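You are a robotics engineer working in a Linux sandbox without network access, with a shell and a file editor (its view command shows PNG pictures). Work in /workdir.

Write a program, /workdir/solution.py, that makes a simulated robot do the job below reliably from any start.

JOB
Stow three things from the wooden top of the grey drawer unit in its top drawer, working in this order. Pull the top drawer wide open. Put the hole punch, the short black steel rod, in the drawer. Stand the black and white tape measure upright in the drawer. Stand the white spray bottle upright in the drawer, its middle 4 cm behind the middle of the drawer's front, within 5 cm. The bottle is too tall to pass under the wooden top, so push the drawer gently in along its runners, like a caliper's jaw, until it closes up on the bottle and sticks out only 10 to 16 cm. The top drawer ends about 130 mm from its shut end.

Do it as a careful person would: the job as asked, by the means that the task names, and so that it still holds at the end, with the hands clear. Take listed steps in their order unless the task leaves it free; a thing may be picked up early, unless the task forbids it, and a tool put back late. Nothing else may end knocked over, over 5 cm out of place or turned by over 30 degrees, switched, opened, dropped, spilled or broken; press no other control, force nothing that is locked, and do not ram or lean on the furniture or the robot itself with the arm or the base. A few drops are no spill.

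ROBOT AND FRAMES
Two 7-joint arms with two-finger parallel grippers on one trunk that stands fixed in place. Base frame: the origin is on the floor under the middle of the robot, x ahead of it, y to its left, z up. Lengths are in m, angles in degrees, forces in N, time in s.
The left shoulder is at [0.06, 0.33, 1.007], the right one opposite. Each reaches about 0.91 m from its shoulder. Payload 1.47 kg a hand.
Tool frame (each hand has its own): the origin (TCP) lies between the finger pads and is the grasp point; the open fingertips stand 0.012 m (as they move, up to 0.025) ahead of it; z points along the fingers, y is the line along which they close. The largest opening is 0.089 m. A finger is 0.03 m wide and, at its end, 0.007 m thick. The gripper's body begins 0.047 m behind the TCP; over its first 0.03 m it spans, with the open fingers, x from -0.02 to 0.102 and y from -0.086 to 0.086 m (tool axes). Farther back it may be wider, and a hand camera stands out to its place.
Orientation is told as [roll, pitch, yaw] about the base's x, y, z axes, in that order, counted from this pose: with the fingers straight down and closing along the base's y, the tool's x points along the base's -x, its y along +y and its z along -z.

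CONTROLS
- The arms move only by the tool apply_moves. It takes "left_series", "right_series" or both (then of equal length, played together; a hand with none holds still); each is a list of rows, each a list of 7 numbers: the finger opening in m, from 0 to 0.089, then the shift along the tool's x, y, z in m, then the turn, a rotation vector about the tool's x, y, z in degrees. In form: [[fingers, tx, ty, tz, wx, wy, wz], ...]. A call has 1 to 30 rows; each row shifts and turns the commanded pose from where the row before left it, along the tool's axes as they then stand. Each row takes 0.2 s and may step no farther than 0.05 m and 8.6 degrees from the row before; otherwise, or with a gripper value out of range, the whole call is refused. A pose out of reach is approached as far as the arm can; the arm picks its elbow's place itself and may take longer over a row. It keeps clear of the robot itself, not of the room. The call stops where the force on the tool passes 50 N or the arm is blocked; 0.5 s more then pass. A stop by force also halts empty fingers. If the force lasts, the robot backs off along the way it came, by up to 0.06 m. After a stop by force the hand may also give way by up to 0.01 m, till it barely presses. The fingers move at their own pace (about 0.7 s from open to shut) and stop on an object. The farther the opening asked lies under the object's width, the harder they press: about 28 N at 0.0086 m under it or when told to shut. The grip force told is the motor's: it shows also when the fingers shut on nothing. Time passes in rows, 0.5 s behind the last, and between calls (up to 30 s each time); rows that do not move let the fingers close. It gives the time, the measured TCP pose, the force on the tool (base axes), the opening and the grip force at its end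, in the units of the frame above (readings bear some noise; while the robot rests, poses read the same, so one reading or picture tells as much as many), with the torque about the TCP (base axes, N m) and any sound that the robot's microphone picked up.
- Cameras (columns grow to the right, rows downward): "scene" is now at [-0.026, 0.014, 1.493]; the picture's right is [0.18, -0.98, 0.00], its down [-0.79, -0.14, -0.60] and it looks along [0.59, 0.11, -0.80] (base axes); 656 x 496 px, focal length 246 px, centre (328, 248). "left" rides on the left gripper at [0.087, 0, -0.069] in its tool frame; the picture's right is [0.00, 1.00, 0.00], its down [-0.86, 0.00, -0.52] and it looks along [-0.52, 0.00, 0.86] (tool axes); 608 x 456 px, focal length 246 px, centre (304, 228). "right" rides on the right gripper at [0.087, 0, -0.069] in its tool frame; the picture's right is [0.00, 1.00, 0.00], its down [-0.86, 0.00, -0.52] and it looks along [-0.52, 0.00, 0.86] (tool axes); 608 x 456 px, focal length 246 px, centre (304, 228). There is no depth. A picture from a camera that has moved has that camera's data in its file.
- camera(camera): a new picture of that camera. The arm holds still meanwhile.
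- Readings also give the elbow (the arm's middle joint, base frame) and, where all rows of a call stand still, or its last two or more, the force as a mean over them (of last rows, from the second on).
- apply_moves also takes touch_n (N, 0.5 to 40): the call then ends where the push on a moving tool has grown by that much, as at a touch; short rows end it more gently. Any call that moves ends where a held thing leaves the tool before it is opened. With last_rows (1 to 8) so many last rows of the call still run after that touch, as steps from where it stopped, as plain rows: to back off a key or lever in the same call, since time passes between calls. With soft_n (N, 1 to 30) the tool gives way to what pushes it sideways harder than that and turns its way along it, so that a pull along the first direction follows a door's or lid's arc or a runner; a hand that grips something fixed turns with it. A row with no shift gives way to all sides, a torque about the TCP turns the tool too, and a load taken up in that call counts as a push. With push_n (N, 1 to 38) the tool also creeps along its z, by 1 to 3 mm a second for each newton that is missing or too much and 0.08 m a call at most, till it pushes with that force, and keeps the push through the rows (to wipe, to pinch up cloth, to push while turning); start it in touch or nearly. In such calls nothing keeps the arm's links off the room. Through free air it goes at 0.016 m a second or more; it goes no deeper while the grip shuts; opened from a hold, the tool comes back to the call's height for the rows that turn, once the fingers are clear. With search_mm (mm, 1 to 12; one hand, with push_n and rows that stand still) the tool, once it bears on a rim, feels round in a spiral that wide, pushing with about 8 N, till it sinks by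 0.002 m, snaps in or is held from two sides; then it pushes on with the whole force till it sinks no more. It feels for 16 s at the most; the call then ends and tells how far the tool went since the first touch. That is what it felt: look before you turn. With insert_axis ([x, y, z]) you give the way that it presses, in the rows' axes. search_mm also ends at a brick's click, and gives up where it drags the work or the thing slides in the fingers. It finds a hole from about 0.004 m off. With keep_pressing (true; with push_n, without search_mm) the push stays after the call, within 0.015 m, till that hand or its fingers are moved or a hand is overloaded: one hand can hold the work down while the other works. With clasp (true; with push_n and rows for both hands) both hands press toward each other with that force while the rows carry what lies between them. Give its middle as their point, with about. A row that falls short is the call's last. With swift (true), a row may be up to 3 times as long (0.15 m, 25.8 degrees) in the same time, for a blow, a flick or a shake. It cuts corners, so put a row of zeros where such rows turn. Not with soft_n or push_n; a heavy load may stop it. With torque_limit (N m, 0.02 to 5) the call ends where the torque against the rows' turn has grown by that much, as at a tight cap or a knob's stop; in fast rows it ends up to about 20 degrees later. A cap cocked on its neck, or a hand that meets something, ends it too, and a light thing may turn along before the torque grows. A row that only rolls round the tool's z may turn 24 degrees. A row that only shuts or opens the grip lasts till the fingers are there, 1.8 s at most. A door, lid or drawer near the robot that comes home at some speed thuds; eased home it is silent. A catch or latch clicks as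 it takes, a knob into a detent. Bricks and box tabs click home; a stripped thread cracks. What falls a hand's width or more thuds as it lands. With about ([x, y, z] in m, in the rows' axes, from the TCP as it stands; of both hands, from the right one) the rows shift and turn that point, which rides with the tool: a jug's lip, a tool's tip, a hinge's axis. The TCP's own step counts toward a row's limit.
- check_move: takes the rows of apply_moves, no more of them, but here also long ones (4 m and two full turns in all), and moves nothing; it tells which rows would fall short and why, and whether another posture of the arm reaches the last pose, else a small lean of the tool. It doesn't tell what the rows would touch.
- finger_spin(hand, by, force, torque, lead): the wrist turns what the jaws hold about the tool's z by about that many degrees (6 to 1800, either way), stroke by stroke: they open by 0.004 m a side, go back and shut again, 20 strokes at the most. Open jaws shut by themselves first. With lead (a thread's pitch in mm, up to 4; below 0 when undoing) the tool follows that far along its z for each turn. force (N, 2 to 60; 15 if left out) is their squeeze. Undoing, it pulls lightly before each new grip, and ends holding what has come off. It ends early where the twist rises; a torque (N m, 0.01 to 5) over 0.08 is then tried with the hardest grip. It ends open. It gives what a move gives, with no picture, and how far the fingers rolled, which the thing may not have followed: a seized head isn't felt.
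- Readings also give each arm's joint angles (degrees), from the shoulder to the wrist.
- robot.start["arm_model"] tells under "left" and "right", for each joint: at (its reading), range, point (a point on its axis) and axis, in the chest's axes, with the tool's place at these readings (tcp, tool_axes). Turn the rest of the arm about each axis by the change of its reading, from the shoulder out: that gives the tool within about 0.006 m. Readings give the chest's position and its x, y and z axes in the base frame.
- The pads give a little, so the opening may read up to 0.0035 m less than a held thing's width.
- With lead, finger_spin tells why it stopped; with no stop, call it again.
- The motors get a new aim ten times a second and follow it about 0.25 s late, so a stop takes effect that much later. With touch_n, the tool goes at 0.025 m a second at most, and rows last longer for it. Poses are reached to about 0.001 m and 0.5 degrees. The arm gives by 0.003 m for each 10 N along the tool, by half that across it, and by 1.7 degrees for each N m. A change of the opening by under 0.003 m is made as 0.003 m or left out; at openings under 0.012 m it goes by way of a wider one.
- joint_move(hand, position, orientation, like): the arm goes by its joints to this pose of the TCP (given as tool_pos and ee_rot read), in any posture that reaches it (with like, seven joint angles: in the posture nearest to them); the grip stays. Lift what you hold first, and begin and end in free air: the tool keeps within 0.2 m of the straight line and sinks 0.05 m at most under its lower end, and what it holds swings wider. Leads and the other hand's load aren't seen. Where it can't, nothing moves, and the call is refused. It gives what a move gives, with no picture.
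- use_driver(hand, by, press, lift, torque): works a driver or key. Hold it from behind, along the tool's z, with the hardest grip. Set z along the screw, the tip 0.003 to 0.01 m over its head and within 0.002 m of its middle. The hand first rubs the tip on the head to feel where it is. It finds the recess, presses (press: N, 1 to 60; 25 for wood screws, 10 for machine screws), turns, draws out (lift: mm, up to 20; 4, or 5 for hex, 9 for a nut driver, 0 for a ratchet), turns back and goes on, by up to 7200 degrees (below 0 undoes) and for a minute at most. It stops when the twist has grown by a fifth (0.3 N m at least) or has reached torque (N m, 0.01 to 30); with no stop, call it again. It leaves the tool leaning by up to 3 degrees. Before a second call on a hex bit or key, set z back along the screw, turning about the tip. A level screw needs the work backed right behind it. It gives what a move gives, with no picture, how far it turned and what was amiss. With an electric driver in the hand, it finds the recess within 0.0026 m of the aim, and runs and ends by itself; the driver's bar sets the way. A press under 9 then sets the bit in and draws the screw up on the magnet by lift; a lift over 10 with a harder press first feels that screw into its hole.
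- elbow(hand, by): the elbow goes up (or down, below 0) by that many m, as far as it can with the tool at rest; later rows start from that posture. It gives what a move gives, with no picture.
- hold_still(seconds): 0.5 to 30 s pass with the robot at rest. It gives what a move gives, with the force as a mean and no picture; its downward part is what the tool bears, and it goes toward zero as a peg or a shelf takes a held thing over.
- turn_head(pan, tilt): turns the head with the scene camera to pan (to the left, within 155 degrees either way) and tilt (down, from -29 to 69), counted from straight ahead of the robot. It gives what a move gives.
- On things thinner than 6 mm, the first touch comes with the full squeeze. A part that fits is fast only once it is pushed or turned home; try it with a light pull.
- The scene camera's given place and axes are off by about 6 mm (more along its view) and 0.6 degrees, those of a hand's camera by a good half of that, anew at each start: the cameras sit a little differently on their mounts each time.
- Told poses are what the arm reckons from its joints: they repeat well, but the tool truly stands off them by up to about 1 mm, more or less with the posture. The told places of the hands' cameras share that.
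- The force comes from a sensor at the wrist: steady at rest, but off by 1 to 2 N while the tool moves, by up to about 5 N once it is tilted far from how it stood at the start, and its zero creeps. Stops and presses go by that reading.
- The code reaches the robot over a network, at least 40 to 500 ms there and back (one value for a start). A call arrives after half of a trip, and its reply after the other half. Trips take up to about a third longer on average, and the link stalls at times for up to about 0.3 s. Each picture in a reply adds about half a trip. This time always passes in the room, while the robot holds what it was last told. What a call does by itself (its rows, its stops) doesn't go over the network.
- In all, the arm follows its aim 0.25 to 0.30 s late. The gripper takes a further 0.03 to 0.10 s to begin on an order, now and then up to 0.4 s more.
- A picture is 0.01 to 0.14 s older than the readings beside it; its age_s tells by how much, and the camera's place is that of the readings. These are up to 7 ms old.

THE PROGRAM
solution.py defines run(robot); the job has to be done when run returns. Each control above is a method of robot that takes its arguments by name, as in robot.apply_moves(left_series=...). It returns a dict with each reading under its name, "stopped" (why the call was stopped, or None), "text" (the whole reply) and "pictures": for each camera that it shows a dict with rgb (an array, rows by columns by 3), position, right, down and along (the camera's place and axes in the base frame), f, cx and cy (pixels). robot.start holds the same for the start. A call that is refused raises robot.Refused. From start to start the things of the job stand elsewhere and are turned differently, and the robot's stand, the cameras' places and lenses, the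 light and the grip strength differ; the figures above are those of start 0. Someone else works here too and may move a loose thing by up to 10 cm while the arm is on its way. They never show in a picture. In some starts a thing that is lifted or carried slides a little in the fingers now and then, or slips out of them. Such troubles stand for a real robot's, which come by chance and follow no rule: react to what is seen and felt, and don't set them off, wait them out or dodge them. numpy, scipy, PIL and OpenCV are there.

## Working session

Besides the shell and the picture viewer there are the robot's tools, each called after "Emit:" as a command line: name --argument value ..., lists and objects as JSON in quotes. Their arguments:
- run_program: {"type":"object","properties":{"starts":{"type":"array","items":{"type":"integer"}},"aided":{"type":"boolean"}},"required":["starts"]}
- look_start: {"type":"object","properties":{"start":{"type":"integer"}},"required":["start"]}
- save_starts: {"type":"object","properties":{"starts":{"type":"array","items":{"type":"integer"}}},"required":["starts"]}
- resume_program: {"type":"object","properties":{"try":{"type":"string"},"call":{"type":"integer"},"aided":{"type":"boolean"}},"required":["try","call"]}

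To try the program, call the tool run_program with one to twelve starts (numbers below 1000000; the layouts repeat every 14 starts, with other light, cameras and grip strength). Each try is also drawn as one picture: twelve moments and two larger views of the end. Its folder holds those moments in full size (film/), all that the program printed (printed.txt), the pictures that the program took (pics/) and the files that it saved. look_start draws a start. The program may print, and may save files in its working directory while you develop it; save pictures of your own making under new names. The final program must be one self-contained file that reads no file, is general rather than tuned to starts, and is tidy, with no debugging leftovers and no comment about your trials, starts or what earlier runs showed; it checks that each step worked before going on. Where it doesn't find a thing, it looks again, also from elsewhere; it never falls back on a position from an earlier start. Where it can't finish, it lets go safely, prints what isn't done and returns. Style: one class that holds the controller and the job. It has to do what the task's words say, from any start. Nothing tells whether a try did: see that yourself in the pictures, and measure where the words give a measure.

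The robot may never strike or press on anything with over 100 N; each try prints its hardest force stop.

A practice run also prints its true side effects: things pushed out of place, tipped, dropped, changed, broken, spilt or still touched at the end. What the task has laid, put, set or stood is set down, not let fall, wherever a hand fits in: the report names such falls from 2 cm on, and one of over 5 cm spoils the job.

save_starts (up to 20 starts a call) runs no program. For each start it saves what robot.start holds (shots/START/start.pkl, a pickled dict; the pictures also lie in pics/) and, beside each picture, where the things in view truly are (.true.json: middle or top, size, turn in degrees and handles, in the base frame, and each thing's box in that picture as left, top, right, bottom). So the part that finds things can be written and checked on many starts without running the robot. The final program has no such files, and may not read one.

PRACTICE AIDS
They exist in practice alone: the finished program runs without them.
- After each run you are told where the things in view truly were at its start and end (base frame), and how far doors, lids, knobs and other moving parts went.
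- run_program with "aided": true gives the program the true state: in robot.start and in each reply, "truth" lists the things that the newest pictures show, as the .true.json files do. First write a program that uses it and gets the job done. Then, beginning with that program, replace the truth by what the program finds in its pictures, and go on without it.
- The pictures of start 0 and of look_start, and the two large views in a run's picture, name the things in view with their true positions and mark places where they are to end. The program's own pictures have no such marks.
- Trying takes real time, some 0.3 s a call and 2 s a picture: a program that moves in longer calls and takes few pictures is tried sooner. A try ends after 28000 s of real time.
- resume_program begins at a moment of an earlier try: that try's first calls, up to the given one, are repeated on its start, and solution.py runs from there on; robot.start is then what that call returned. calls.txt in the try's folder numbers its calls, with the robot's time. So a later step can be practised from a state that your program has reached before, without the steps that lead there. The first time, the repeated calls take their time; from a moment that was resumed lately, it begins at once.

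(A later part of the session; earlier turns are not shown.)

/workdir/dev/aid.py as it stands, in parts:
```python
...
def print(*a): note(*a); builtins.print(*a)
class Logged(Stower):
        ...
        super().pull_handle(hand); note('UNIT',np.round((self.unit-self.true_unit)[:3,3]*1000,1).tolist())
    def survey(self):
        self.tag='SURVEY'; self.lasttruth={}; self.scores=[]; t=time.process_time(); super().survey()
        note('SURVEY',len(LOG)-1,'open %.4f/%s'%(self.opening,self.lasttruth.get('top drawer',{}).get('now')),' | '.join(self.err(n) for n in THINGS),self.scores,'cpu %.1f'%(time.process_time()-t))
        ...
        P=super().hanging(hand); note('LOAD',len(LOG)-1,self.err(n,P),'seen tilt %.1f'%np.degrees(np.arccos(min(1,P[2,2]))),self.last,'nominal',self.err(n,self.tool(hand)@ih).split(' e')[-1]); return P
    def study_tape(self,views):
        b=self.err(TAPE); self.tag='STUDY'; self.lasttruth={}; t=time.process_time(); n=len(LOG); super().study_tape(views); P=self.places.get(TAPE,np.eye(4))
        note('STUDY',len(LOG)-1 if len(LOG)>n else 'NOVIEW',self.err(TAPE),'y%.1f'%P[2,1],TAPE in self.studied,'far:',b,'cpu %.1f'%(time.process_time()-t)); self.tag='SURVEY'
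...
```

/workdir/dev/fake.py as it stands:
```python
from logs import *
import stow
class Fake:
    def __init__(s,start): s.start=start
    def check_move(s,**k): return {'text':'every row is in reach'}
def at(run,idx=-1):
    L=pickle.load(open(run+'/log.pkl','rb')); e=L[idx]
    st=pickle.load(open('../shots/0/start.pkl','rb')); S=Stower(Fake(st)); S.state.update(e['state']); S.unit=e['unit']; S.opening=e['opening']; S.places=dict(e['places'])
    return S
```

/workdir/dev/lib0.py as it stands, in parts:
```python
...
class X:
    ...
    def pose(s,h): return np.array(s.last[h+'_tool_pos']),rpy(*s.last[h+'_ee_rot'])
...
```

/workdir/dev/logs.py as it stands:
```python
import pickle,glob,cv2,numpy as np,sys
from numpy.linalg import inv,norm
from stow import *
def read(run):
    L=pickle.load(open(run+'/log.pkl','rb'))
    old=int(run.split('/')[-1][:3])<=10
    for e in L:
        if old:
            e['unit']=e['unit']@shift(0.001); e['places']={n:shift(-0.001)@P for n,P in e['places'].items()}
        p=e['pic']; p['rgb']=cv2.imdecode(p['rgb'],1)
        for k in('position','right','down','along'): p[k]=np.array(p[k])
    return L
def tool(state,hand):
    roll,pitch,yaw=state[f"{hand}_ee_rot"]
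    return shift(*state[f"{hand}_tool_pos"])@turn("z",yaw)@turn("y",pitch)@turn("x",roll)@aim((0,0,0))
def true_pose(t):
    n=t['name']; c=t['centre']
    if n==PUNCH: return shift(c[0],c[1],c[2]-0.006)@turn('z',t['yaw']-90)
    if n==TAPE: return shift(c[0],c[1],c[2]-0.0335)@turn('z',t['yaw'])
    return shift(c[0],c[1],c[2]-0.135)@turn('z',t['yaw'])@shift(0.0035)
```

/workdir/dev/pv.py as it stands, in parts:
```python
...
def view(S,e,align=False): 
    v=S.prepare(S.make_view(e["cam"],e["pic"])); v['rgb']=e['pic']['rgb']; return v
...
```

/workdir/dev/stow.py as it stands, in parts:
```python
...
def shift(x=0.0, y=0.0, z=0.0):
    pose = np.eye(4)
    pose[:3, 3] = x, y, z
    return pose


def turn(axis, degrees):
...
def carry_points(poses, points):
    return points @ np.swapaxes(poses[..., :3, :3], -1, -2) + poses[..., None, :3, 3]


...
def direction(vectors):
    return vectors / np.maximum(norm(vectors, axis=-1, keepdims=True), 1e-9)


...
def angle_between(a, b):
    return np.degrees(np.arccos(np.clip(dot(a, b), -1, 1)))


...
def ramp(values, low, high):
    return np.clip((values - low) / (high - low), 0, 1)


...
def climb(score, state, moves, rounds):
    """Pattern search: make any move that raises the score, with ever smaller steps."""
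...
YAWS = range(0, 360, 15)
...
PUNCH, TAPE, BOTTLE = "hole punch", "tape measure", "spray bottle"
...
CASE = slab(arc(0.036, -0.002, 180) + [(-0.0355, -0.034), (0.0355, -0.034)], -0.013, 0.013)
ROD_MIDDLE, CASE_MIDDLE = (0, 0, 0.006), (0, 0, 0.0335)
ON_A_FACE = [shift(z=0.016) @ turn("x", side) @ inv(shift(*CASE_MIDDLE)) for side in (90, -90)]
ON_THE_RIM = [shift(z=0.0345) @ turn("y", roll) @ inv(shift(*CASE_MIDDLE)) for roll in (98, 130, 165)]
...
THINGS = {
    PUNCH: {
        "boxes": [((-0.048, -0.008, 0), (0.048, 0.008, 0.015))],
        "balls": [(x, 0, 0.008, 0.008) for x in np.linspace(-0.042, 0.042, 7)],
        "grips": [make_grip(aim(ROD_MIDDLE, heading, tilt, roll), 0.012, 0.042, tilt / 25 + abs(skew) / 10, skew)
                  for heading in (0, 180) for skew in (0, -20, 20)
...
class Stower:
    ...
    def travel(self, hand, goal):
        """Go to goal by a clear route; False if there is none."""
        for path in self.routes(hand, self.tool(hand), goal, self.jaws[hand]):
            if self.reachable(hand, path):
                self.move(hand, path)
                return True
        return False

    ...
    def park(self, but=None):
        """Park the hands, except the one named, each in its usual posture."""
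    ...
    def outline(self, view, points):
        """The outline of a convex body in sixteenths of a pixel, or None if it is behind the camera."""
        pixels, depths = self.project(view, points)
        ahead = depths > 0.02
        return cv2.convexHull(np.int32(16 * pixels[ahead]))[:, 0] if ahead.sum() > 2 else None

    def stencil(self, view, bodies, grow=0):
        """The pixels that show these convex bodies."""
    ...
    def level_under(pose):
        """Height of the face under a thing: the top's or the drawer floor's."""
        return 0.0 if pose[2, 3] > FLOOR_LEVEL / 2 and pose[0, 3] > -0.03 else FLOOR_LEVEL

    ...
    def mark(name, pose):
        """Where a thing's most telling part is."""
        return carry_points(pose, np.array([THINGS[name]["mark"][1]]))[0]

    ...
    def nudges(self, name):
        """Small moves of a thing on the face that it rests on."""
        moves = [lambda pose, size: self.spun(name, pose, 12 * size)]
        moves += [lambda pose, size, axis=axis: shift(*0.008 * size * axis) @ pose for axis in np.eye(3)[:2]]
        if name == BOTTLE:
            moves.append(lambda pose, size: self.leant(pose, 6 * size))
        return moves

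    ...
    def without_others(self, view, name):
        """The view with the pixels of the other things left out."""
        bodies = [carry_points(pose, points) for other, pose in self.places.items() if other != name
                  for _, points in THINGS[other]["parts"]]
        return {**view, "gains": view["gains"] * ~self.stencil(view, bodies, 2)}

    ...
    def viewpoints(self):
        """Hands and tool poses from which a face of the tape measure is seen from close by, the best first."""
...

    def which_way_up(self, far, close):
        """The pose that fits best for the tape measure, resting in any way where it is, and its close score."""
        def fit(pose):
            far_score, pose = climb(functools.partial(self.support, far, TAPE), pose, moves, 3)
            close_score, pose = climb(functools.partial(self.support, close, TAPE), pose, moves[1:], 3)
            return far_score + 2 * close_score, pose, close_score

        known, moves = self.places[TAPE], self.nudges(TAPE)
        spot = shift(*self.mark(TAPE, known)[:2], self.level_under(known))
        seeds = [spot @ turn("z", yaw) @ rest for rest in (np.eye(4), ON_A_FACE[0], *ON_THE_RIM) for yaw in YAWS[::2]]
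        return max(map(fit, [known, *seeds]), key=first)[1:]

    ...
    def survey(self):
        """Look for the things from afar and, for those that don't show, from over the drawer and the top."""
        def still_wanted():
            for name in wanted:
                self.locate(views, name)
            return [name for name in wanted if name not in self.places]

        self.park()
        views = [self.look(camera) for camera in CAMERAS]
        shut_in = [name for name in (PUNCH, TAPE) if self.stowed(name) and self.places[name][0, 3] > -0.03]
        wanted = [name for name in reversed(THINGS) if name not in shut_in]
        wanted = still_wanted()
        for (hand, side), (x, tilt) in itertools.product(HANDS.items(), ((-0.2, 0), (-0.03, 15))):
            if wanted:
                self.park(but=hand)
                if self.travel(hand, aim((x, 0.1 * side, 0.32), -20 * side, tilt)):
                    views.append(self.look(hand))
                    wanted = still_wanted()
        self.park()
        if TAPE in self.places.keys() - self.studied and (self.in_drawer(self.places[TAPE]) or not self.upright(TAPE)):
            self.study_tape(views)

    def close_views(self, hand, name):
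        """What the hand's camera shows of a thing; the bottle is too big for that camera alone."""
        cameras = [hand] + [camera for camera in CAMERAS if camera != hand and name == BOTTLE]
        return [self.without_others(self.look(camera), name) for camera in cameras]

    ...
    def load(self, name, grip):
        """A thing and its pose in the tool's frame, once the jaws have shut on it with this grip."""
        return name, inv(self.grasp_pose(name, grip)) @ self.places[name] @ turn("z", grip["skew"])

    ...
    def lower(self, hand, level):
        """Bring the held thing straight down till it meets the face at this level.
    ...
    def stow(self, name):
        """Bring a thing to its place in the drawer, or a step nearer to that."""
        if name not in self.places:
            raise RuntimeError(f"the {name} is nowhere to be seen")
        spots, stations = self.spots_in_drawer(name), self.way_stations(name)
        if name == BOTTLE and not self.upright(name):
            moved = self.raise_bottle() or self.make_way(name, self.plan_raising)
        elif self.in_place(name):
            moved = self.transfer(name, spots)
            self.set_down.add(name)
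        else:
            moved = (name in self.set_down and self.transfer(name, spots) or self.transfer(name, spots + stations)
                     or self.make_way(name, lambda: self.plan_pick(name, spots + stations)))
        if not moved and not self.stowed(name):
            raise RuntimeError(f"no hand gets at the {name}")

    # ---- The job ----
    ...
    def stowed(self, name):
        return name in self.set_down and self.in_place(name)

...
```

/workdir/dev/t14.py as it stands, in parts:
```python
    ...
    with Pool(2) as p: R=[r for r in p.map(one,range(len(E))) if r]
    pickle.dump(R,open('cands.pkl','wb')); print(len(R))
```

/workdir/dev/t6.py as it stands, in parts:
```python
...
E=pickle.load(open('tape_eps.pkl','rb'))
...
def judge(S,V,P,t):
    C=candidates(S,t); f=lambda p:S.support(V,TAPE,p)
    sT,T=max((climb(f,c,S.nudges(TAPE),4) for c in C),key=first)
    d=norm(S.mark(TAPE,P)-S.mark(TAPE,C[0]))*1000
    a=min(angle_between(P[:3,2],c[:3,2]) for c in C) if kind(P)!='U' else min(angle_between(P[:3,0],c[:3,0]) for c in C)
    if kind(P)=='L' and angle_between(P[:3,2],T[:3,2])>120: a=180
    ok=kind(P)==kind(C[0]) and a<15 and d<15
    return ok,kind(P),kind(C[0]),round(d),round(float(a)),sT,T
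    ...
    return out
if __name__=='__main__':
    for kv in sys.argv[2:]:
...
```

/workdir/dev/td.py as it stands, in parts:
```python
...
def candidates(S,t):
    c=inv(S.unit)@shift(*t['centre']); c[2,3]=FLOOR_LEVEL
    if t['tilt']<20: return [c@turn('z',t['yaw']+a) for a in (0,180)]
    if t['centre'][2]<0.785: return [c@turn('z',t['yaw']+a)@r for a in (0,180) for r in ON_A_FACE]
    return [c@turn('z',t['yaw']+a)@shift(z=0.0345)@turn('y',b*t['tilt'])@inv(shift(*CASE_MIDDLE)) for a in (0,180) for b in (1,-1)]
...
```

```bash
cd /workdir/dev; export OMP_NUM_THREADS=1 OPENBLAS_NUM_THREADS=1; cat > t15.py <<'E'
from t6 import *
R=pickle.load(open('cands.pkl','rb'))
def edge(S,view,pose,mode,lo=0.05,hi=0.3,reach=2):
    pts=carry_points(pose,CASE+CASE_MIDDLE)
    if mode=='face':
        side=int((view['eye']-pose[:3,3])@pose[:3,1]>0); pts=pts[side::2]
    o=S.outline(view,pts)
    if o is None: return 0
    o=o/16; nxt=np.roll(o,-1,0); t=np.linspace(0,1,8,endpoint=False)[:,None,None]+1/16
    P=o+(nxt-o)*t; N=direction((nxt-o)[:,::-1]*(1,-1)); w=norm(nxt-o,axis=1)*np.ones((8,1))
    if np.sum(N*(o-o.mean(0)))<0: N=-N
    L=np.float32(view['tones'][2])
    s=np.array([cv2.remap(L,np.float32(P+d*N),None,cv2.INTER_LINEAR,borderMode=cv2.BORDER_REPLICATE) for d in np.arange(-reach-1,reach+2)])
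    e=ramp((s[2:]-s[:-2]).max(0),lo,hi)
    return (e*w).sum()/w.sum()
def one(r):
    i,out=r; ep=E[i]; S,V=load(ep['STUDY'][0]); C=candidates(S,ep['truth'])
    for o in out:
        for k in 'QYD':
            for m in('sil','face'):
                for reach in (1,2,3): o[k+m+str(reach)]=edge(S,V[0],o[k],m,reach=reach)
    return i,out,C
if __name__=='__main__':
    with Pool(2) as p: R=p.map(one,R)
    pickle.dump(R,open('cands2.pkl','wb'))
E
time timeout 560 python t15.py
cat > t16.py <<'E'
from fake import *
R=pickle.load(open('cands2.pkl','rb'))
def kind(P): return 'U' if P[2,2]>0.9 else 'L' if abs(P[2,1])>0.9 else 'R'
def ev(name,f,key):
    rs=[]
    for i,out,C in R:
        near=[o for o in out if kind(o['Y'])==kind(C[0]) and (kind(o['Y'])=='U' or min(angle_between(o['Y'][:3,2],c[:3,2]) for c in C)<25)]
        T=max(near,key=lambda o:o['sf']+o['sy']+30*o['Ysil2']+30*o['Yface2'])['Y']
        good=[o for o in out if angle_between(o[key][:3,2],T[:3,2])<28]; bad=[o for o in out if angle_between(o[key][:3,2],T[:3,2])>=28]
        rs.append((round(float(max(map(f,bad))/max(max(map(f,good),default=0),1e-6)),2),i,kind(C[0])))
    print('%-22s'%name,*['%s n%d med %.2f worst %s |'%(k,len(x),np.median([a[0] for a in x]),[a[:2] for a in sorted(x)[-3:]]) for k in 'ULR' for x in [[r for r in rs if r[2]==k]]])
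ev('f+2c',lambda o:o['sf']+2*o['sc'],'Q')
ev('f+2y',lambda o:o['sf']+2*o['sy'],'Y')
ev('y',lambda o:o['sy'],'Y')
ev('d',lambda o:o['sd'],'D')
for k in 'YD':
  s='s'+k.lower()
  for r in '123':
    ev(k+'sil'+r,lambda o:o[k+'sil'+r],k); ev(k+'face'+r,lambda o:o[k+'face'+r],k)
    ev(k+'c*sil'+r,lambda o:o[s]*o[k+'sil'+r],k); ev(k+'c*face'+r,lambda o:o[s]*o[k+'face'+r],k); ev(k+'c*both'+r,lambda o:o[s]*(o[k+'face'+r]+o[k+'sil'+r]),k)
E
python t16.py
```

```text
f+2c                   U n25 med 0.86 worst [(0.95, 87), (1.01, 84), (1.04, 63)] | L n58 med 0.88 worst [(0.94, 18), (0.95, 0), (0.99, 32)] | R n1 med 0.97 worst [(0.97, 69)] |
f+2y                   U n25 med 0.86 worst [(0.95, 42), (0.97, 84), (1.03, 63)] | L n58 med 0.88 worst [(0.94, 18), (0.95, 0), (0.99, 32)] | R n1 med 0.98 worst [(0.98, 69)] |
y                      U n25 med 0.85 worst [(0.91, 84), (0.94, 74), (0.95, 42)] | L n58 med 0.87 worst [(0.97, 0), (0.97, 52), (1.06, 32)] | R n1 med 0.99 worst [(0.99, 69)] |
d                      U n25 med 0.85 worst [(0.92, 84), (0.94, 74), (0.95, 42)] | L n58 med 0.87 worst [(0.98, 0), (0.98, 52), (1.06, 32)] | R n1 med 0.99 worst [(0.99, 69)] |
Ysil1                  U n25 med 0.82 worst [(1.07, 42), (1.19, 49), (1.2, 74)] | L n58 med 0.77 worst [(1.08, 66), (1.1, 3), (1.22, 45)] | R n1 med 1.13 worst [(1.13, 69)] |
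Yface1                 U n25 med 0.82 worst [(1.03, 49), (1.11, 74), (1.17, 50)] | L n58 med 0.85 worst [(1.64, 45), (1.67, 72), (2.43, 34)] | R n1 med 1.25 worst [(1.25, 69)] |
Yc*sil1                U n25 med 0.62 worst [(0.8, 49), (0.85, 74), (0.9, 84)] | L n58 med 0.64 worst [(0.89, 52), (0.93, 45), (1.05, 32)] | R n1 med 0.86 worst [(0.86, 69)] |
Yc*face1               U n25 med 0.69 worst [(0.78, 74), (0.81, 14), (0.85, 50)] | L n58 med 0.66 worst [(0.93, 70), (1.15, 34), (1.16, 45)] | R n1 med 1.00 worst [(1.0, 69)] |
Yc*both1               U n25 med 0.64 worst [(0.77, 14), (0.77, 74), (0.82, 84)] | L n58 med 0.65 worst [(0.9, 32), (0.9, 34), (0.99, 45)] | R n1 med 0.91 worst [(0.91, 69)] |
Ysil2                  U n25 med 0.83 worst [(1.03, 49), (1.04, 63), (1.13, 74)] | L n58 med 0.76 worst [(0.97, 66), (1.0, 32), (1.05, 3)] | R n1 med 1.02 worst [(1.02, 69)] |
Yface2                 U n25 med 0.86 worst [(1.02, 49), (1.04, 74), (1.1, 50)] | L n58 med 0.83 worst [(1.17, 21), (1.22, 34), (1.38, 72)] | R n1 med 1.07 worst [(1.07, 69)] |
Yc*sil2                U n25 med 0.65 worst [(0.76, 63), (0.76, 74), (0.8, 60)] | L n58 med 0.62 worst [(0.85, 52), (0.87, 0), (1.05, 32)] | R n1 med 0.76 worst [(0.76, 69)] |
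Yc*face2               U n25 med 0.73 worst [(0.8, 31), (0.8, 60), (0.81, 50)] | L n58 med 0.65 worst [(0.85, 48), (0.88, 1), (0.88, 70)] | R n1 med 0.80 worst [(0.8, 69)] |
Yc*both2               U n25 med 0.66 worst [(0.76, 14), (0.76, 84), (0.8, 60)] | L n58 med 0.66 worst [(0.82, 1), (0.85, 0), (0.9, 32)] | R n1 med 0.76 worst [(0.76, 69)] |
Ysil3                  U n25 med 0.86 worst [(1.01, 74), (1.07, 42), (1.14, 63)] | L n58 med 0.77 worst [(0.89, 56), (0.9, 32), (0.91, 8)] | R n1 med 0.97 worst [(0.97, 69)] |
Yface3                 U n25 med 0.88 worst [(1.05, 51), (1.05, 64), (1.06, 31)] | L n58 med 0.82 worst [(1.09, 12), (1.15, 21), (1.17, 72)] | R n1 med 1.00 worst [(1.0, 69)] |
Yc*sil3                U n25 med 0.69 worst [(0.81, 60), (0.83, 42), (0.83, 63)] | L n58 med 0.66 worst [(0.84, 56), (0.86, 52), (0.95, 32)] | R n1 med 0.74 worst [(0.74, 69)] |
Yc*face3               U n25 med 0.74 worst [(0.84, 64), (0.84, 87), (0.85, 31)] | L n58 med 0.67 worst [(0.79, 1), (0.81, 17), (0.91, 15)] | R n1 med 0.80 worst [(0.8, 69)] |
Yc*both3               U n25 med 0.70 worst [(0.77, 84), (0.78, 87), (0.79, 60)] | L n58 med 0.67 worst [(0.81, 15), (0.82, 52), (0.84, 32)] | R n1 med 0.77 worst [(0.77, 69)] |
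Dsil1                  U n25 med 0.82 worst [(1.04, 42), (1.16, 49), (1.29, 74)] | L n58 med 0.77 worst [(1.1, 3), (1.17, 4), (1.22, 45)] | R n1 med 1.13 worst [(1.13, 69)] |
Dface1                 U n25 med 0.81 worst [(1.03, 49), (1.03, 50), (1.11, 74)] | L n58 med 0.89 worst [(1.64, 45), (1.67, 72), (2.28, 34)] | R n1 med 1.29 worst [(1.29, 69)] |
Dc*sil1                U n25 med 0.62 worst [(0.84, 60), (0.85, 74), (0.93, 84)] | L n58 med 0.64 worst [(0.86, 4), (1.01, 52), (1.05, 32)] | R n1 med 0.81 worst [(0.81, 69)] |
Dc*face1               U n25 med 0.69 worst [(0.77, 50), (0.78, 74), (0.81, 14)] | L n58 med 0.66 worst [(0.97, 34), (1.04, 52), (1.08, 45)] | R n1 med 1.08 worst [(1.08, 69)] |
Dc*both1               U n25 med 0.63 worst [(0.77, 14), (0.77, 74), (0.83, 84)] | L n58 med 0.65 worst [(0.9, 32), (0.92, 45), (1.02, 52)] | R n1 med 0.85 worst [(0.85, 69)] |
Dsil2                  U n25 med 0.81 worst [(1.02, 49), (1.04, 63), (1.19, 74)] | L n58 med 0.77 worst [(0.96, 66), (1.0, 32), (1.05, 3)] | R n1 med 1.02 worst [(1.02, 69)] |
Dface2                 U n25 med 0.86 worst [(1.02, 49), (1.02, 74), (1.04, 50)] | L n58 med 0.83 worst [(1.17, 21), (1.21, 34), (1.38, 72)] | R n1 med 1.00 worst [(1.0, 69)] |
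Dc*sil2                U n25 med 0.60 worst [(0.77, 74), (0.8, 60), (0.85, 84)] | L n58 med 0.64 worst [(0.86, 48), (0.92, 52), (1.05, 32)] | R n1 med 0.81 worst [(0.81, 69)] |
Dc*face2               U n25 med 0.73 worst [(0.81, 31), (0.82, 50), (0.85, 84)] | L n58 med 0.64 worst [(0.88, 70), (0.89, 52), (1.03, 48)] | R n1 med 0.88 worst [(0.88, 69)] |
Dc*both2               U n25 med 0.66 worst [(0.76, 87), (0.78, 60), (0.85, 84)] | L n58 med 0.65 worst [(0.9, 32), (0.9, 52), (0.92, 48)] | R n1 med 0.82 worst [(0.82, 69)] |
Dsil3                  U n25 med 0.85 worst [(1.03, 42), (1.08, 74), (1.14, 63)] | L n58 med 0.76 worst [(0.9, 32), (0.9, 34), (0.94, 48)] | R n1 med 0.96 worst [(0.96, 69)] |
Dface3                 U n25 med 0.90 worst [(1.02, 5), (1.04, 31), (1.05, 64)] | L n58 med 0.81 worst [(1.07, 48), (1.15, 21), (1.17, 72)] | R n1 med 0.96 worst [(0.96, 69)] |
Dc*sil3                U n25 med 0.69 worst [(0.81, 60), (0.83, 42), (0.83, 63)] | L n58 med 0.65 worst [(0.84, 56), (0.87, 52), (0.95, 32)] | R n1 med 0.80 worst [(0.8, 69)] |
Dc*face3               U n25 med 0.74 worst [(0.84, 87), (0.85, 50), (0.87, 84)] | L n58 med 0.65 worst [(0.81, 17), (0.83, 2), (0.95, 48)] | R n1 med 0.84 worst [(0.84, 69)] |
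Dc*both3               U n25 med 0.70 worst [(0.78, 60), (0.79, 87), (0.81, 84)] | L n58 med 0.64 worst [(0.83, 52), (0.84, 32), (0.89, 48)] | R n1 med 0.77 worst [(0.77, 69)] |
real	0m12.601s
user	0m21.289s
sys	0m1.174s
```

```bash
cd /workdir/dev; export OMP_NUM_THREADS=1 OPENBLAS_NUM_THREADS=1; cp stow.py stow_v7.py; python - <<'E'
s=open('stow.py').read()
old=s[s.index('    def which_way_up(self, far, close):'):s.index('    def survey(self):')]
new='''    def edge_share(self, view, points):
        """The share of a convex body's outline near which the picture steps from dark to light, going outward."""
        outline = self.outline(view, points)
        if outline is None:
            return 0.0
        sides = np.roll(outline, -1, axis=0) - outline
        spots = (outline + sides * np.linspace(0.06, 0.94, 8)[:, None, None]) / 16
        outward = direction(sides[:, ::-1] * (1, -1))
        light = np.array([cv2.remap(view["tones"][2], np.float32(spots + step * outward), None, cv2.INTER_LINEAR,
                                    borderMode=cv2.BORDER_REPLICATE) for step in range(-4, 5)])
        steps = ramp((light[2:] - light[:-2]).max(axis=0), 0.05, 0.3)
        return steps.mean(axis=0) @ direction(norm(sides, axis=1)) / (direction(norm(sides, axis=1)).sum() + 1e-9)

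    def which_way_up(self, views):
        """The score and the pose that fit best, in colours and edges, for the tape measure resting where it is."""
        def merit(fit):
            score, pose = fit
            case, near = carry_points(pose, CASE + CASE_MIDDLE), int((views[0]["eye"] - pose[:3, 3]) @ pose[:3, 1] > 0)
            return score * (0.1 + self.edge_share(views[0], case) + self.edge_share(views[0], case[near::2]))

        known, score = self.places[TAPE], functools.partial(self.support, views, TAPE)
        spot = shift(*self.mark(TAPE, known)[:2], self.level_under(known))
        seeds = [spot @ turn("z", yaw) @ rest for rest in (np.eye(4), ON_A_FACE[0], *ON_THE_RIM) for yaw in YAWS[::2]]
        return max((climb(score, pose, self.nudges(TAPE), 3) for pose in [known, *seeds]), key=merit)

    def study_tape(self):
        """Tell which way up the tape measure is, with a close look at the two corners that mark its base."""
        hand = next((hand for hand, tool in self.viewpoints() if self.travel(hand, tool)), None)
        if hand:
            score, self.places[TAPE] = self.which_way_up(self.close_views(hand, TAPE))
            if score > THINGS[TAPE]["least score"][1]:
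                self.studied.add(TAPE)
            else:
                del self.places[TAPE]
            self.park()

'''
s=s.replace(old,new).replace("self.study_tape(views)","self.study_tape()")
s=s.replace('''        steps = ramp((light[2:] - light[:-2]).max(axis=0), 0.05, 0.3)
        return steps.mean(axis=0) @ direction(norm(sides, axis=1)) / (direction(norm(sides, axis=1)).sum() + 1e-9)
''','''        steps = ramp((light[2:] - light[:-2]).max(axis=0), 0.05, 0.3)
        return np.average(steps.mean(axis=0), weights=norm(sides, axis=1) + 1)
''')
open('stow.py','w').write(s)
a=open('aid.py').read()
a=a.replace("def study_tape(self,views):","def study_tape(self):").replace("super().study_tape(views)","super().study_tape()")
open('aid.py','w').write(a)
E
cat > t17.py <<'E'
from t6 import *
def one(i):
    ep=E[i]; out=[]
    for es in ep['STUDY']:
        S,V=load(es); C=candidates(S,ep['truth'])
        if not S.stencil(V[0],[carry_points(C[0],CASE+CASE_MIDDLE)]).any(): continue
        S.places[TAPE]=es[0]['places'][TAPE]
        if norm(S.mark(TAPE,S.places[TAPE])-S.mark(TAPE,C[0]))>0.03: continue
        V=[S.without_others(V[0],TAPE)]
        sc,P=S.which_way_up(V); ok,k,kt,d,a,sT,T=judge(S,V,P,ep['truth'])
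        out.append((i,bool(ok),k,kt,d,a,round(float(sc),1),round(float(S.edge_share(V[0],carry_points(P,CASE+CASE_MIDDLE))),2)))
    return out
if __name__=='__main__':
    with Pool(2) as p: R=sum(p.map(one,range(len(E))),[])
    print(len(R),sum(r[1] for r in R)); print([r for r in R if not r[1] or r[5]>7 or r[4]>10])
    for k in 'UL': print(k,np.percentile([r[4:] for r in R if r[3]==k],[0,50,90,100],axis=0))
E
time timeout 500 python t17.py
```

```text
84 84
[]
U [[ 0.    0.   28.9   0.75]
 [ 4.    1.   40.8   0.95]
 [ 6.    3.   43.54  0.99]
 [ 8.    4.   46.7   1.  ]]
L [[ 0.    0.   23.    0.73]
 [ 3.5   1.5  29.2   0.95]
 [ 6.3   4.   35.72  1.  ]
 [10.    6.   37.    1.  ]]
real	1m31.692s
user	2m53.779s
sys	0m1.215s
```

```bash
cd /workdir/dev; python - <<'E'
s=open('stow.py').read()
s=s.replace('''        if not moved and not self.stowed(name):
            raise''','''        if not moved and not self.stowed(name):
            self.studied.discard(name)
            raise''')
open('stow.py','w').write(s)
E
cat stow.py aid.py drop.py > ../solution.py; python -c "import ast;ast.parse(open('../solution.py').read())"; awk 'length>120' stow.py
```

```text
(no output)
```

Emit:
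run_program --starts '[0,1,2,3,4,5,6,7,8,9]' --aided true

```text
start 0: the program ran to its end; ended at 378 s after 205 calls; force stops 0; side effects: none; picture: runs/021_start0/film.png
truly, at the start (base frame, m): top drawer middle [0.775, -0.05, 0.779], slid to 0.0 (shut 0.0, open 0.475); hole punch middle [0.648, -0.053, 0.901], turned 180.0 degrees; tape measure middle [0.794, -0.032, 0.928], turned 16.0 degrees; spray bottle middle [0.674, 0.178, 1.03], turned 98.0 degrees; spray bottle trigger middle [0.68, 0.142, 1.12], turned to -0.0 degrees (shut 0.0, open 20.0)
truly, at the end (base frame, m): top drawer middle [0.651, -0.05, 0.779], slid to 0.1236 (shut 0.0, open 0.475); tape measure middle [0.62, -0.18, 0.794], turned 60.0 degrees; spray bottle middle [0.512, -0.049, 0.895], turned 90.0 degrees; spray bottle trigger middle [0.512, -0.085, 0.986], turned to -0.0 degrees (shut 0.0, open 20.0)
truly, parts that move: top drawer slides from 0 (shut) to 475 (open) mm: 0 at the start, 0 to 395.2 on the way, 123.6 at the end; spray bottle trigger turns from 0 (shut) to 20 (open) degrees: -0 at the start, -0 to -0 on the way, -0 at the end; second drawer slides from 0 (shut) to 475 (open) mm: 0 at the start, 0 to 0 on the way, 0 at the end; third drawer slides from 0 (shut) to 475 (open) mm: 0 at the start, 0 to 0 on the way, 0 at the end
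Trouble: the right hand did not arrive: dropped on purpose.
Trouble: the left hand did not arrive: dropped on purpose.
The job is done.

start 1: the program ran to its end; ended at 387 s after 206 calls; force stops 0; side effects: spray was dropped, not set down; spray bottle was let fall 10 cm into its place; picture: runs/021_start1/film.png
truly, at the start (base frame, m): top drawer middle [0.725, -0.05, 0.779], slid to 0.0 (shut 0.0, open 0.475); hole punch middle [0.598, -0.053, 0.901], turned 180.0 degrees; tape measure middle [0.806, -0.082, 0.928], turned -74.0 degrees; spray bottle middle [0.656, 0.121, 1.03], turned -46.0 degrees; spray bottle trigger middle [0.631, 0.147, 1.12], turned to -0.0 degrees (shut 0.0, open 20.0)
truly, at the end (base frame, m): top drawer middle [0.6, -0.05, 0.779], slid to 0.1252 (shut 0.0, open 0.475); tape measure middle [0.572, 0.079, 0.794], turned -151.0 degrees; spray bottle middle [0.463, -0.047, 0.895], turned -90.0 degrees
truly, parts that move: top drawer slides from 0 (shut) to 475 (open) mm: 0 at the start, 0 to 345.5 on the way, 125.2 at the end; spray bottle trigger turns from 0 (shut) to 20 (open) degrees: -0 at the start, -0 to -0 on the way, -0 at the end; second drawer slides from 0 (shut) to 475 (open) mm: 0 at the start, 0 to 0 on the way, 0 at the end; third drawer slides from 0 (shut) to 475 (open) mm: 0 at the start, 0 to 0 on the way, 0 at the end
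Trouble: the right hand did not arrive: dropped on purpose.
Trouble: the left hand did not arrive: dropped on purpose.
The job is done.

start 2: the program ran to its end; ended at 443 s after 240 calls; force stops 0; side effects: spray tipped; spray was dropped, not set down; tape measure was dropped, not set down; tape measure was let fall 12 cm into its place; picture: runs/021_start2/film.png
truly, at the start (base frame, m): top drawer middle [0.775, 0.0, 0.779], slid to 0.0 (shut 0.0, open 0.475); hole punch middle [0.648, -0.003, 0.901], turned 180.0 degrees; tape measure middle [0.792, -0.072, 0.928], turned 158.0 degrees; spray bottle middle [0.716, 0.136, 1.03], turned -93.0 degrees; spray bottle trigger middle [0.718, 0.173, 1.12], turned to -0.0 degrees (shut 0.0, open 20.0)
truly, at the end (base frame, m): top drawer middle [0.38, 0.0, 0.779], slid to 0.3949 (shut 0.0, open 0.475); hole punch middle [0.449, 0.124, 0.766], turned 177.0 degrees; top drawer inside top [0.446, 0.0, 0.76], turned -90.0 degrees; tape measure middle [0.434, -0.176, 0.794], turned -149.0 degrees; spray bottle middle [0.392, -0.131, 0.788], turned 118.0 degrees
truly, parts that move: top drawer slides from 0 (shut) to 475 (open) mm: 0 at the start, 0 to 394.9 on the way, 394.9 at the end; spray bottle trigger turns from 0 (shut) to 20 (open) degrees: -0 at the start, -0 to -0 on the way, -0 at the end; second drawer slides from 0 (shut) to 475 (open) mm: 0 at the start, 0 to 0 on the way, 0 at the end; third drawer slides from 0 (shut) to 475 (open) mm: 0 at the start, 0 to 0 on the way, 0 at the end
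Trouble: the right hand did not arrive: stopped in row 4 (right hand): the held thing left the tool.
Trouble: the right hand did not arrive: dropped on purpose.
Trouble: the tape measure is not where it was seen before.
Trouble: the left hand did not arrive: dropped on purpose.
Trouble: no hand gets at the spray bottle.
Trouble: no hand gets at the spray bottle.
Trouble: no hand gets at the spray bottle.
Trouble: no hand gets at the spray bottle.
Trouble: no hand gets at the spray bottle.
Trouble: no hand gets at the spray bottle.
Trouble: no hand gets at the spray bottle.
Trouble: no hand gets at the spray bottle.
Trouble: no hand gets at the spray bottle.
Not done: stow the spray bottle; push the drawer up to the bottle.

start 3: the program ran to its end; ended at 395 s after 193 calls; force stops 0; side effects: spray tipped; spray was dropped, not set down; spray bottle was let fall 23 cm into its place; picture: runs/021_start3/film.png
truly, at the start (base frame, m): top drawer middle [0.725, -0.05, 0.779], slid to 0.0 (shut 0.0, open 0.475); hole punch middle [0.598, -0.053, 0.901], turned 180.0 degrees; tape measure middle [0.819, -0.09, 0.928], turned 170.0 degrees; spray bottle middle [0.638, 0.154, 1.03], turned -84.0 degrees; spray bottle trigger middle [0.634, 0.191, 1.12], turned to -0.0 degrees (shut 0.0, open 20.0)
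truly, at the end (base frame, m): top drawer middle [0.378, -0.05, 0.779], slid to 0.3473 (shut 0.0, open 0.475); hole punch middle [0.399, -0.186, 0.766], turned 177.0 degrees; top drawer inside top [0.444, -0.05, 0.76], turned -90.0 degrees; tape measure middle [0.395, 0.127, 0.794], turned -163.0 degrees; spray bottle middle [0.348, -0.011, 0.788], turned -92.0 degrees
truly, parts that move: top drawer slides from 0 (shut) to 475 (open) mm: 0 at the start, 0 to 347.3 on the way, 347.3 at the end; spray bottle trigger turns from 0 (shut) to 20 (open) degrees: -0 at the start, -0 to -0 on the way, -0 at the end; second drawer slides from 0 (shut) to 475 (open) mm: 0 at the start, 0 to 0 on the way, 0 at the end; third drawer slides from 0 (shut) to 475 (open) mm: 0 at the start, 0 to 0 on the way, 0 at the end
Trouble: the right hand did not arrive: stopped in row 24 (right hand): the held thing left the tool.
Trouble: the right hand did not arrive: dropped on purpose.
Trouble: the left hand did not arrive: dropped on purpose.
Trouble: no hand gets at the spray bottle.
Trouble: no hand gets at the spray bottle.
Trouble: no hand gets at the spray bottle.
Trouble: no hand gets at the spray bottle.
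Trouble: no hand gets at the spray bottle.
Trouble: no hand gets at the spray bottle.
Trouble: no hand gets at the spray bottle.
Trouble: no hand gets at the spray bottle.
Trouble: no hand gets at the spray bottle.
Not done: stow the spray bottle; push the drawer up to the bottle.

start 4: the program ran to its end; ended at 375 s after 203 calls; force stops 0; side effects: none; picture: runs/021_start4/film.png
truly, at the start (base frame, m): top drawer middle [0.775, 0.0, 0.779], slid to 0.0 (shut 0.0, open 0.475); hole punch middle [0.648, -0.003, 0.901], turned 180.0 degrees; tape measure middle [0.838, 0.003, 0.928], turned -134.0 degrees; spray bottle middle [0.66, 0.21, 1.03], turned 38.0 degrees; spray bottle trigger middle [0.631, 0.187, 1.12], turned to -0.0 degrees (shut 0.0, open 20.0)
truly, at the end (base frame, m): top drawer middle [0.65, 0.0, 0.779], slid to 0.125 (shut 0.0, open 0.475); spray bottle middle [0.513, 0.003, 0.895], turned -90.0 degrees
truly, parts that move: top drawer slides from 0 (shut) to 475 (open) mm: 0 at the start, 0 to 395.1 on the way, 125 at the end; spray bottle trigger turns from 0 (shut) to 20 (open) degrees: -0 at the start, -0 to -0 on the way, -0 at the end; second drawer slides from 0 (shut) to 475 (open) mm: 0 at the start, 0 to 0 on the way, 0 at the end; third drawer slides from 0 (shut) to 475 (open) mm: 0 at the start, 0 to 0 on the way, 0 at the end
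Trouble: the right hand did not arrive: dropped on purpose.
Trouble: the left hand did not arrive: dropped on purpose.
The job is done.

start 5: the program ran to its end; ended at 370 s after 180 calls; force stops 0; side effects: spray tipped; spray was dropped, not set down; spray bottle was let fall 23 cm into its place; picture: runs/021_start5/film.png
truly, at the start (base frame, m): top drawer middle [0.725, -0.05, 0.779], slid to 0.0 (shut 0.0, open 0.475); hole punch middle [0.598, -0.053, 0.901], turned 180.0 degrees; tape measure middle [0.739, -0.13, 0.928], turned 1.0 degrees; spray bottle middle [0.634, 0.178, 1.03], turned 66.0 degrees; spray bottle trigger middle [0.619, 0.144, 1.12], turned to -0.0 degrees (shut 0.0, open 20.0)
truly, at the end (base frame, m): top drawer middle [0.372, -0.05, 0.779], slid to 0.3533 (shut 0.0, open 0.475); hole punch middle [0.394, 0.075, 0.766], turned -167.0 degrees; tape measure middle [0.396, -0.186, 0.794], turned -61.0 degrees; spray bottle middle [0.387, -0.042, 0.788], turned -87.0 degrees
truly, parts that move: top drawer slides from 0 (shut) to 475 (open) mm: 0 at the start, 0 to 353.3 on the way, 353.3 at the end; spray bottle trigger turns from 0 (shut) to 20 (open) degrees: -0 at the start, -0 to -0 on the way, -0 at the end; second drawer slides from 0 (shut) to 475 (open) mm: 0 at the start, 0 to 0 on the way, 0 at the end; third drawer slides from 0 (shut) to 475 (open) mm: 0 at the start, 0 to 0 on the way, 0 at the end
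Trouble: the right hand did not arrive: dropped on purpose.
Trouble: the left hand did not arrive: dropped on purpose.
Trouble: no hand gets at the spray bottle.
Trouble: no hand gets at the spray bottle.
Trouble: no hand gets at the spray bottle.
Trouble: no hand gets at the spray bottle.
Trouble: no hand gets at the spray bottle.
Trouble: no hand gets at the spray bottle.
Trouble: no hand gets at the spray bottle.
Trouble: no hand gets at the spray bottle.
Trouble: no hand gets at the spray bottle.
Not done: stow the spray bottle; push the drawer up to the bottle.

start 6: the program ran to its end; ended at 408 s after 214 calls; force stops 0; side effects: spray tipped; spray was dropped, not set down; tape measure was dropped, not set down; tape measure was let fall 12 cm into its place; picture: runs/021_start6/film.png
truly, at the start (base frame, m): top drawer middle [0.775, -0.05, 0.779], slid to 0.0 (shut 0.0, open 0.475); hole punch middle [0.648, -0.053, 0.901], turned 180.0 degrees; tape measure middle [0.77, -0.068, 0.928], turned 19.0 degrees; spray bottle middle [0.677, 0.182, 1.03], turned 158.0 degrees
truly, at the end (base frame, m): top drawer middle [0.38, -0.05, 0.779], slid to 0.3954 (shut 0.0, open 0.475); hole punch middle [0.451, -0.184, 0.766], turned 177.0 degrees; top drawer inside top [0.446, -0.05, 0.76], turned -90.0 degrees; tape measure middle [0.452, 0.08, 0.794], turned 15.0 degrees; spray bottle middle [0.383, -0.02, 0.788], turned 103.0 degrees
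truly, parts that move: top drawer slides from 0 (shut) to 475 (open) mm: 0 at the start, 0 to 395.4 on the way, 395.4 at the end; second drawer slides from 0 (shut) to 475 (open) mm: 0 at the start, 0 to 0 on the way, 0 at the end; third drawer slides from 0 (shut) to 475 (open) mm: 0 at the start, 0 to 0 on the way, 0 at the end; spray bottle trigger turns from 0 (shut) to 20 (open) degrees: -0 at the start, -0 to -0 on the way, -0 at the end
Trouble: the right hand did not arrive: dropped on purpose.
Trouble: the spray bottle slid in the jaws.
Trouble: the left hand did not arrive: dropped on purpose.
Trouble: no hand gets at the spray bottle.
Trouble: no hand gets at the spray bottle.
Trouble: no hand gets at the spray bottle.
Trouble: no hand gets at the spray bottle.
Trouble: no hand gets at the spray bottle.
Trouble: no hand gets at the spray bottle.
Trouble: no hand gets at the spray bottle.
Trouble: no hand gets at the spray bottle.
Not done: stow the spray bottle; push the drawer up to the bottle.

start 7: the program ran to its end; ended at 407 s after 204 calls; force stops 0; side effects: none; picture: runs/021_start7/film.png
truly, at the start (base frame, m): top drawer middle [0.775, -0.05, 0.779], slid to 0.0 (shut 0.0, open 0.475); hole punch middle [0.648, -0.053, 0.901], turned 180.0 degrees; tape measure middle [0.728, 0.033, 0.928], turned -18.0 degrees; spray bottle middle [0.699, 0.209, 1.03], turned 126.0 degrees; spray bottle trigger middle [0.72, 0.179, 1.12], turned to -0.0 degrees (shut 0.0, open 20.0)
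truly, at the end (base frame, m): top drawer middle [0.652, -0.05, 0.779], slid to 0.123 (shut 0.0, open 0.475); spray bottle middle [0.513, -0.055, 0.895], turned 90.0 degrees; spray bottle trigger middle [0.512, -0.091, 0.986], turned to -0.0 degrees (shut 0.0, open 20.0)
truly, parts that move: top drawer slides from 0 (shut) to 475 (open) mm: 0 at the start, 0 to 393.6 on the way, 123 at the end; spray bottle trigger turns from 0 (shut) to 20 (open) degrees: -0 at the start, -0 to -0 on the way, -0 at the end; second drawer slides from 0 (shut) to 475 (open) mm: 0 at the start, 0 to 0 on the way, 0 at the end; third drawer slides from 0 (shut) to 475 (open) mm: 0 at the start, 0 to 0 on the way, 0 at the end
Trouble: the left hand did not arrive: dropped on purpose.
Trouble: the left hand did not arrive: dropped on purpose.
The job is done.

start 8: the program ran to its end; ended at 697 s after 294 calls; force stops 0; side effects: tape measure tipped; tape measure was dropped, not set down; picture: runs/021_start8/film.png
truly, at the start (base frame, m): top drawer middle [0.775, -0.1, 0.779], slid to 0.0 (shut 0.0, open 0.475); hole punch middle [0.648, -0.103, 0.901], turned 180.0 degrees; tape measure middle [0.68, -0.246, 0.928], turned 107.0 degrees; spray bottle middle [0.737, -0.039, 1.03], turned 97.0 degrees; spray bottle trigger middle [0.741, -0.075, 1.12], turned to -0.0 degrees (shut 0.0, open 20.0)
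truly, at the end (base frame, m): top drawer middle [0.651, -0.1, 0.779], slid to 0.124 (shut 0.0, open 0.475); spray bottle middle [0.513, -0.097, 0.895], turned -90.0 degrees; spray bottle trigger middle [0.512, -0.06, 0.986], turned to -0.0 degrees (shut 0.0, open 20.0)
truly, parts that move: top drawer slides from 0 (shut) to 475 (open) mm: 0 at the start, 0 to 394 on the way, 124 at the end; spray bottle trigger turns from 0 (shut) to 20 (open) degrees: -0 at the start, -0 to -0 on the way, -0 at the end; second drawer slides from 0 (shut) to 475 (open) mm: 0 at the start, 0 to 0 on the way, 0 at the end; third drawer slides from 0 (shut) to 475 (open) mm: 0 at the start, 0 to 0 on the way, 0 at the end
Trouble: the right hand did not arrive: dropped on purpose.
Trouble: no hand gets at the tape measure.
Trouble: no hand gets at the tape measure.
Trouble: no hand gets at the tape measure.
Trouble: no hand gets at the tape measure.
Trouble: no hand gets at the tape measure.
Trouble: no hand gets at the tape measure.
Trouble: no hand gets at the tape measure.
Trouble: no hand gets at the tape measure.
Trouble: no hand gets at the tape measure.
Trouble: the right hand did not arrive: dropped on purpose.
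Not done: stow the tape measure.

start 9: the program ran to its end; ended at 340 s after 183 calls; force stops 1, the hardest at 59 N; side effects: none; picture: runs/021_start9/film.png
truly, at the start (base frame, m): top drawer middle [0.775, 0.0, 0.779], slid to 0.0 (shut 0.0, open 0.475); hole punch middle [0.648, -0.003, 0.901], turned 180.0 degrees; tape measure middle [0.69, -0.151, 0.928], turned 123.0 degrees; spray bottle middle [0.742, 0.247, 1.03], turned 42.0 degrees; spray bottle trigger middle [0.715, 0.223, 1.12], turned to -0.0 degrees (shut 0.0, open 20.0)
truly, at the end (base frame, m): top drawer middle [0.648, 0.0, 0.779], slid to 0.1268 (shut 0.0, open 0.475); spray bottle middle [0.513, -0.007, 0.895], turned -90.0 degrees
truly, parts that move: top drawer slides from 0 (shut) to 475 (open) mm: 0 at the start, 0 to 394.4 on the way, 126.8 at the end; spray bottle trigger turns from 0 (shut) to 20 (open) degrees: -0 at the start, -0 to -0 on the way, -0 at the end; second drawer slides from 0 (shut) to 475 (open) mm: 0 at the start, 0 to 0 on the way, 0 at the end; third drawer slides from 0 (shut) to 475 (open) mm: 0 at the start, 0 to 0 on the way, 0 at the end
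Trouble: the right hand did not arrive: dropped on purpose.
Trouble: the right hand did not arrive: stopped in row 6 (right hand): the force on the tool passed its limit at 59 N (the readings are from after the stop).
Trouble: the left hand did not arrive: dropped on purpose.
The job is done.
```

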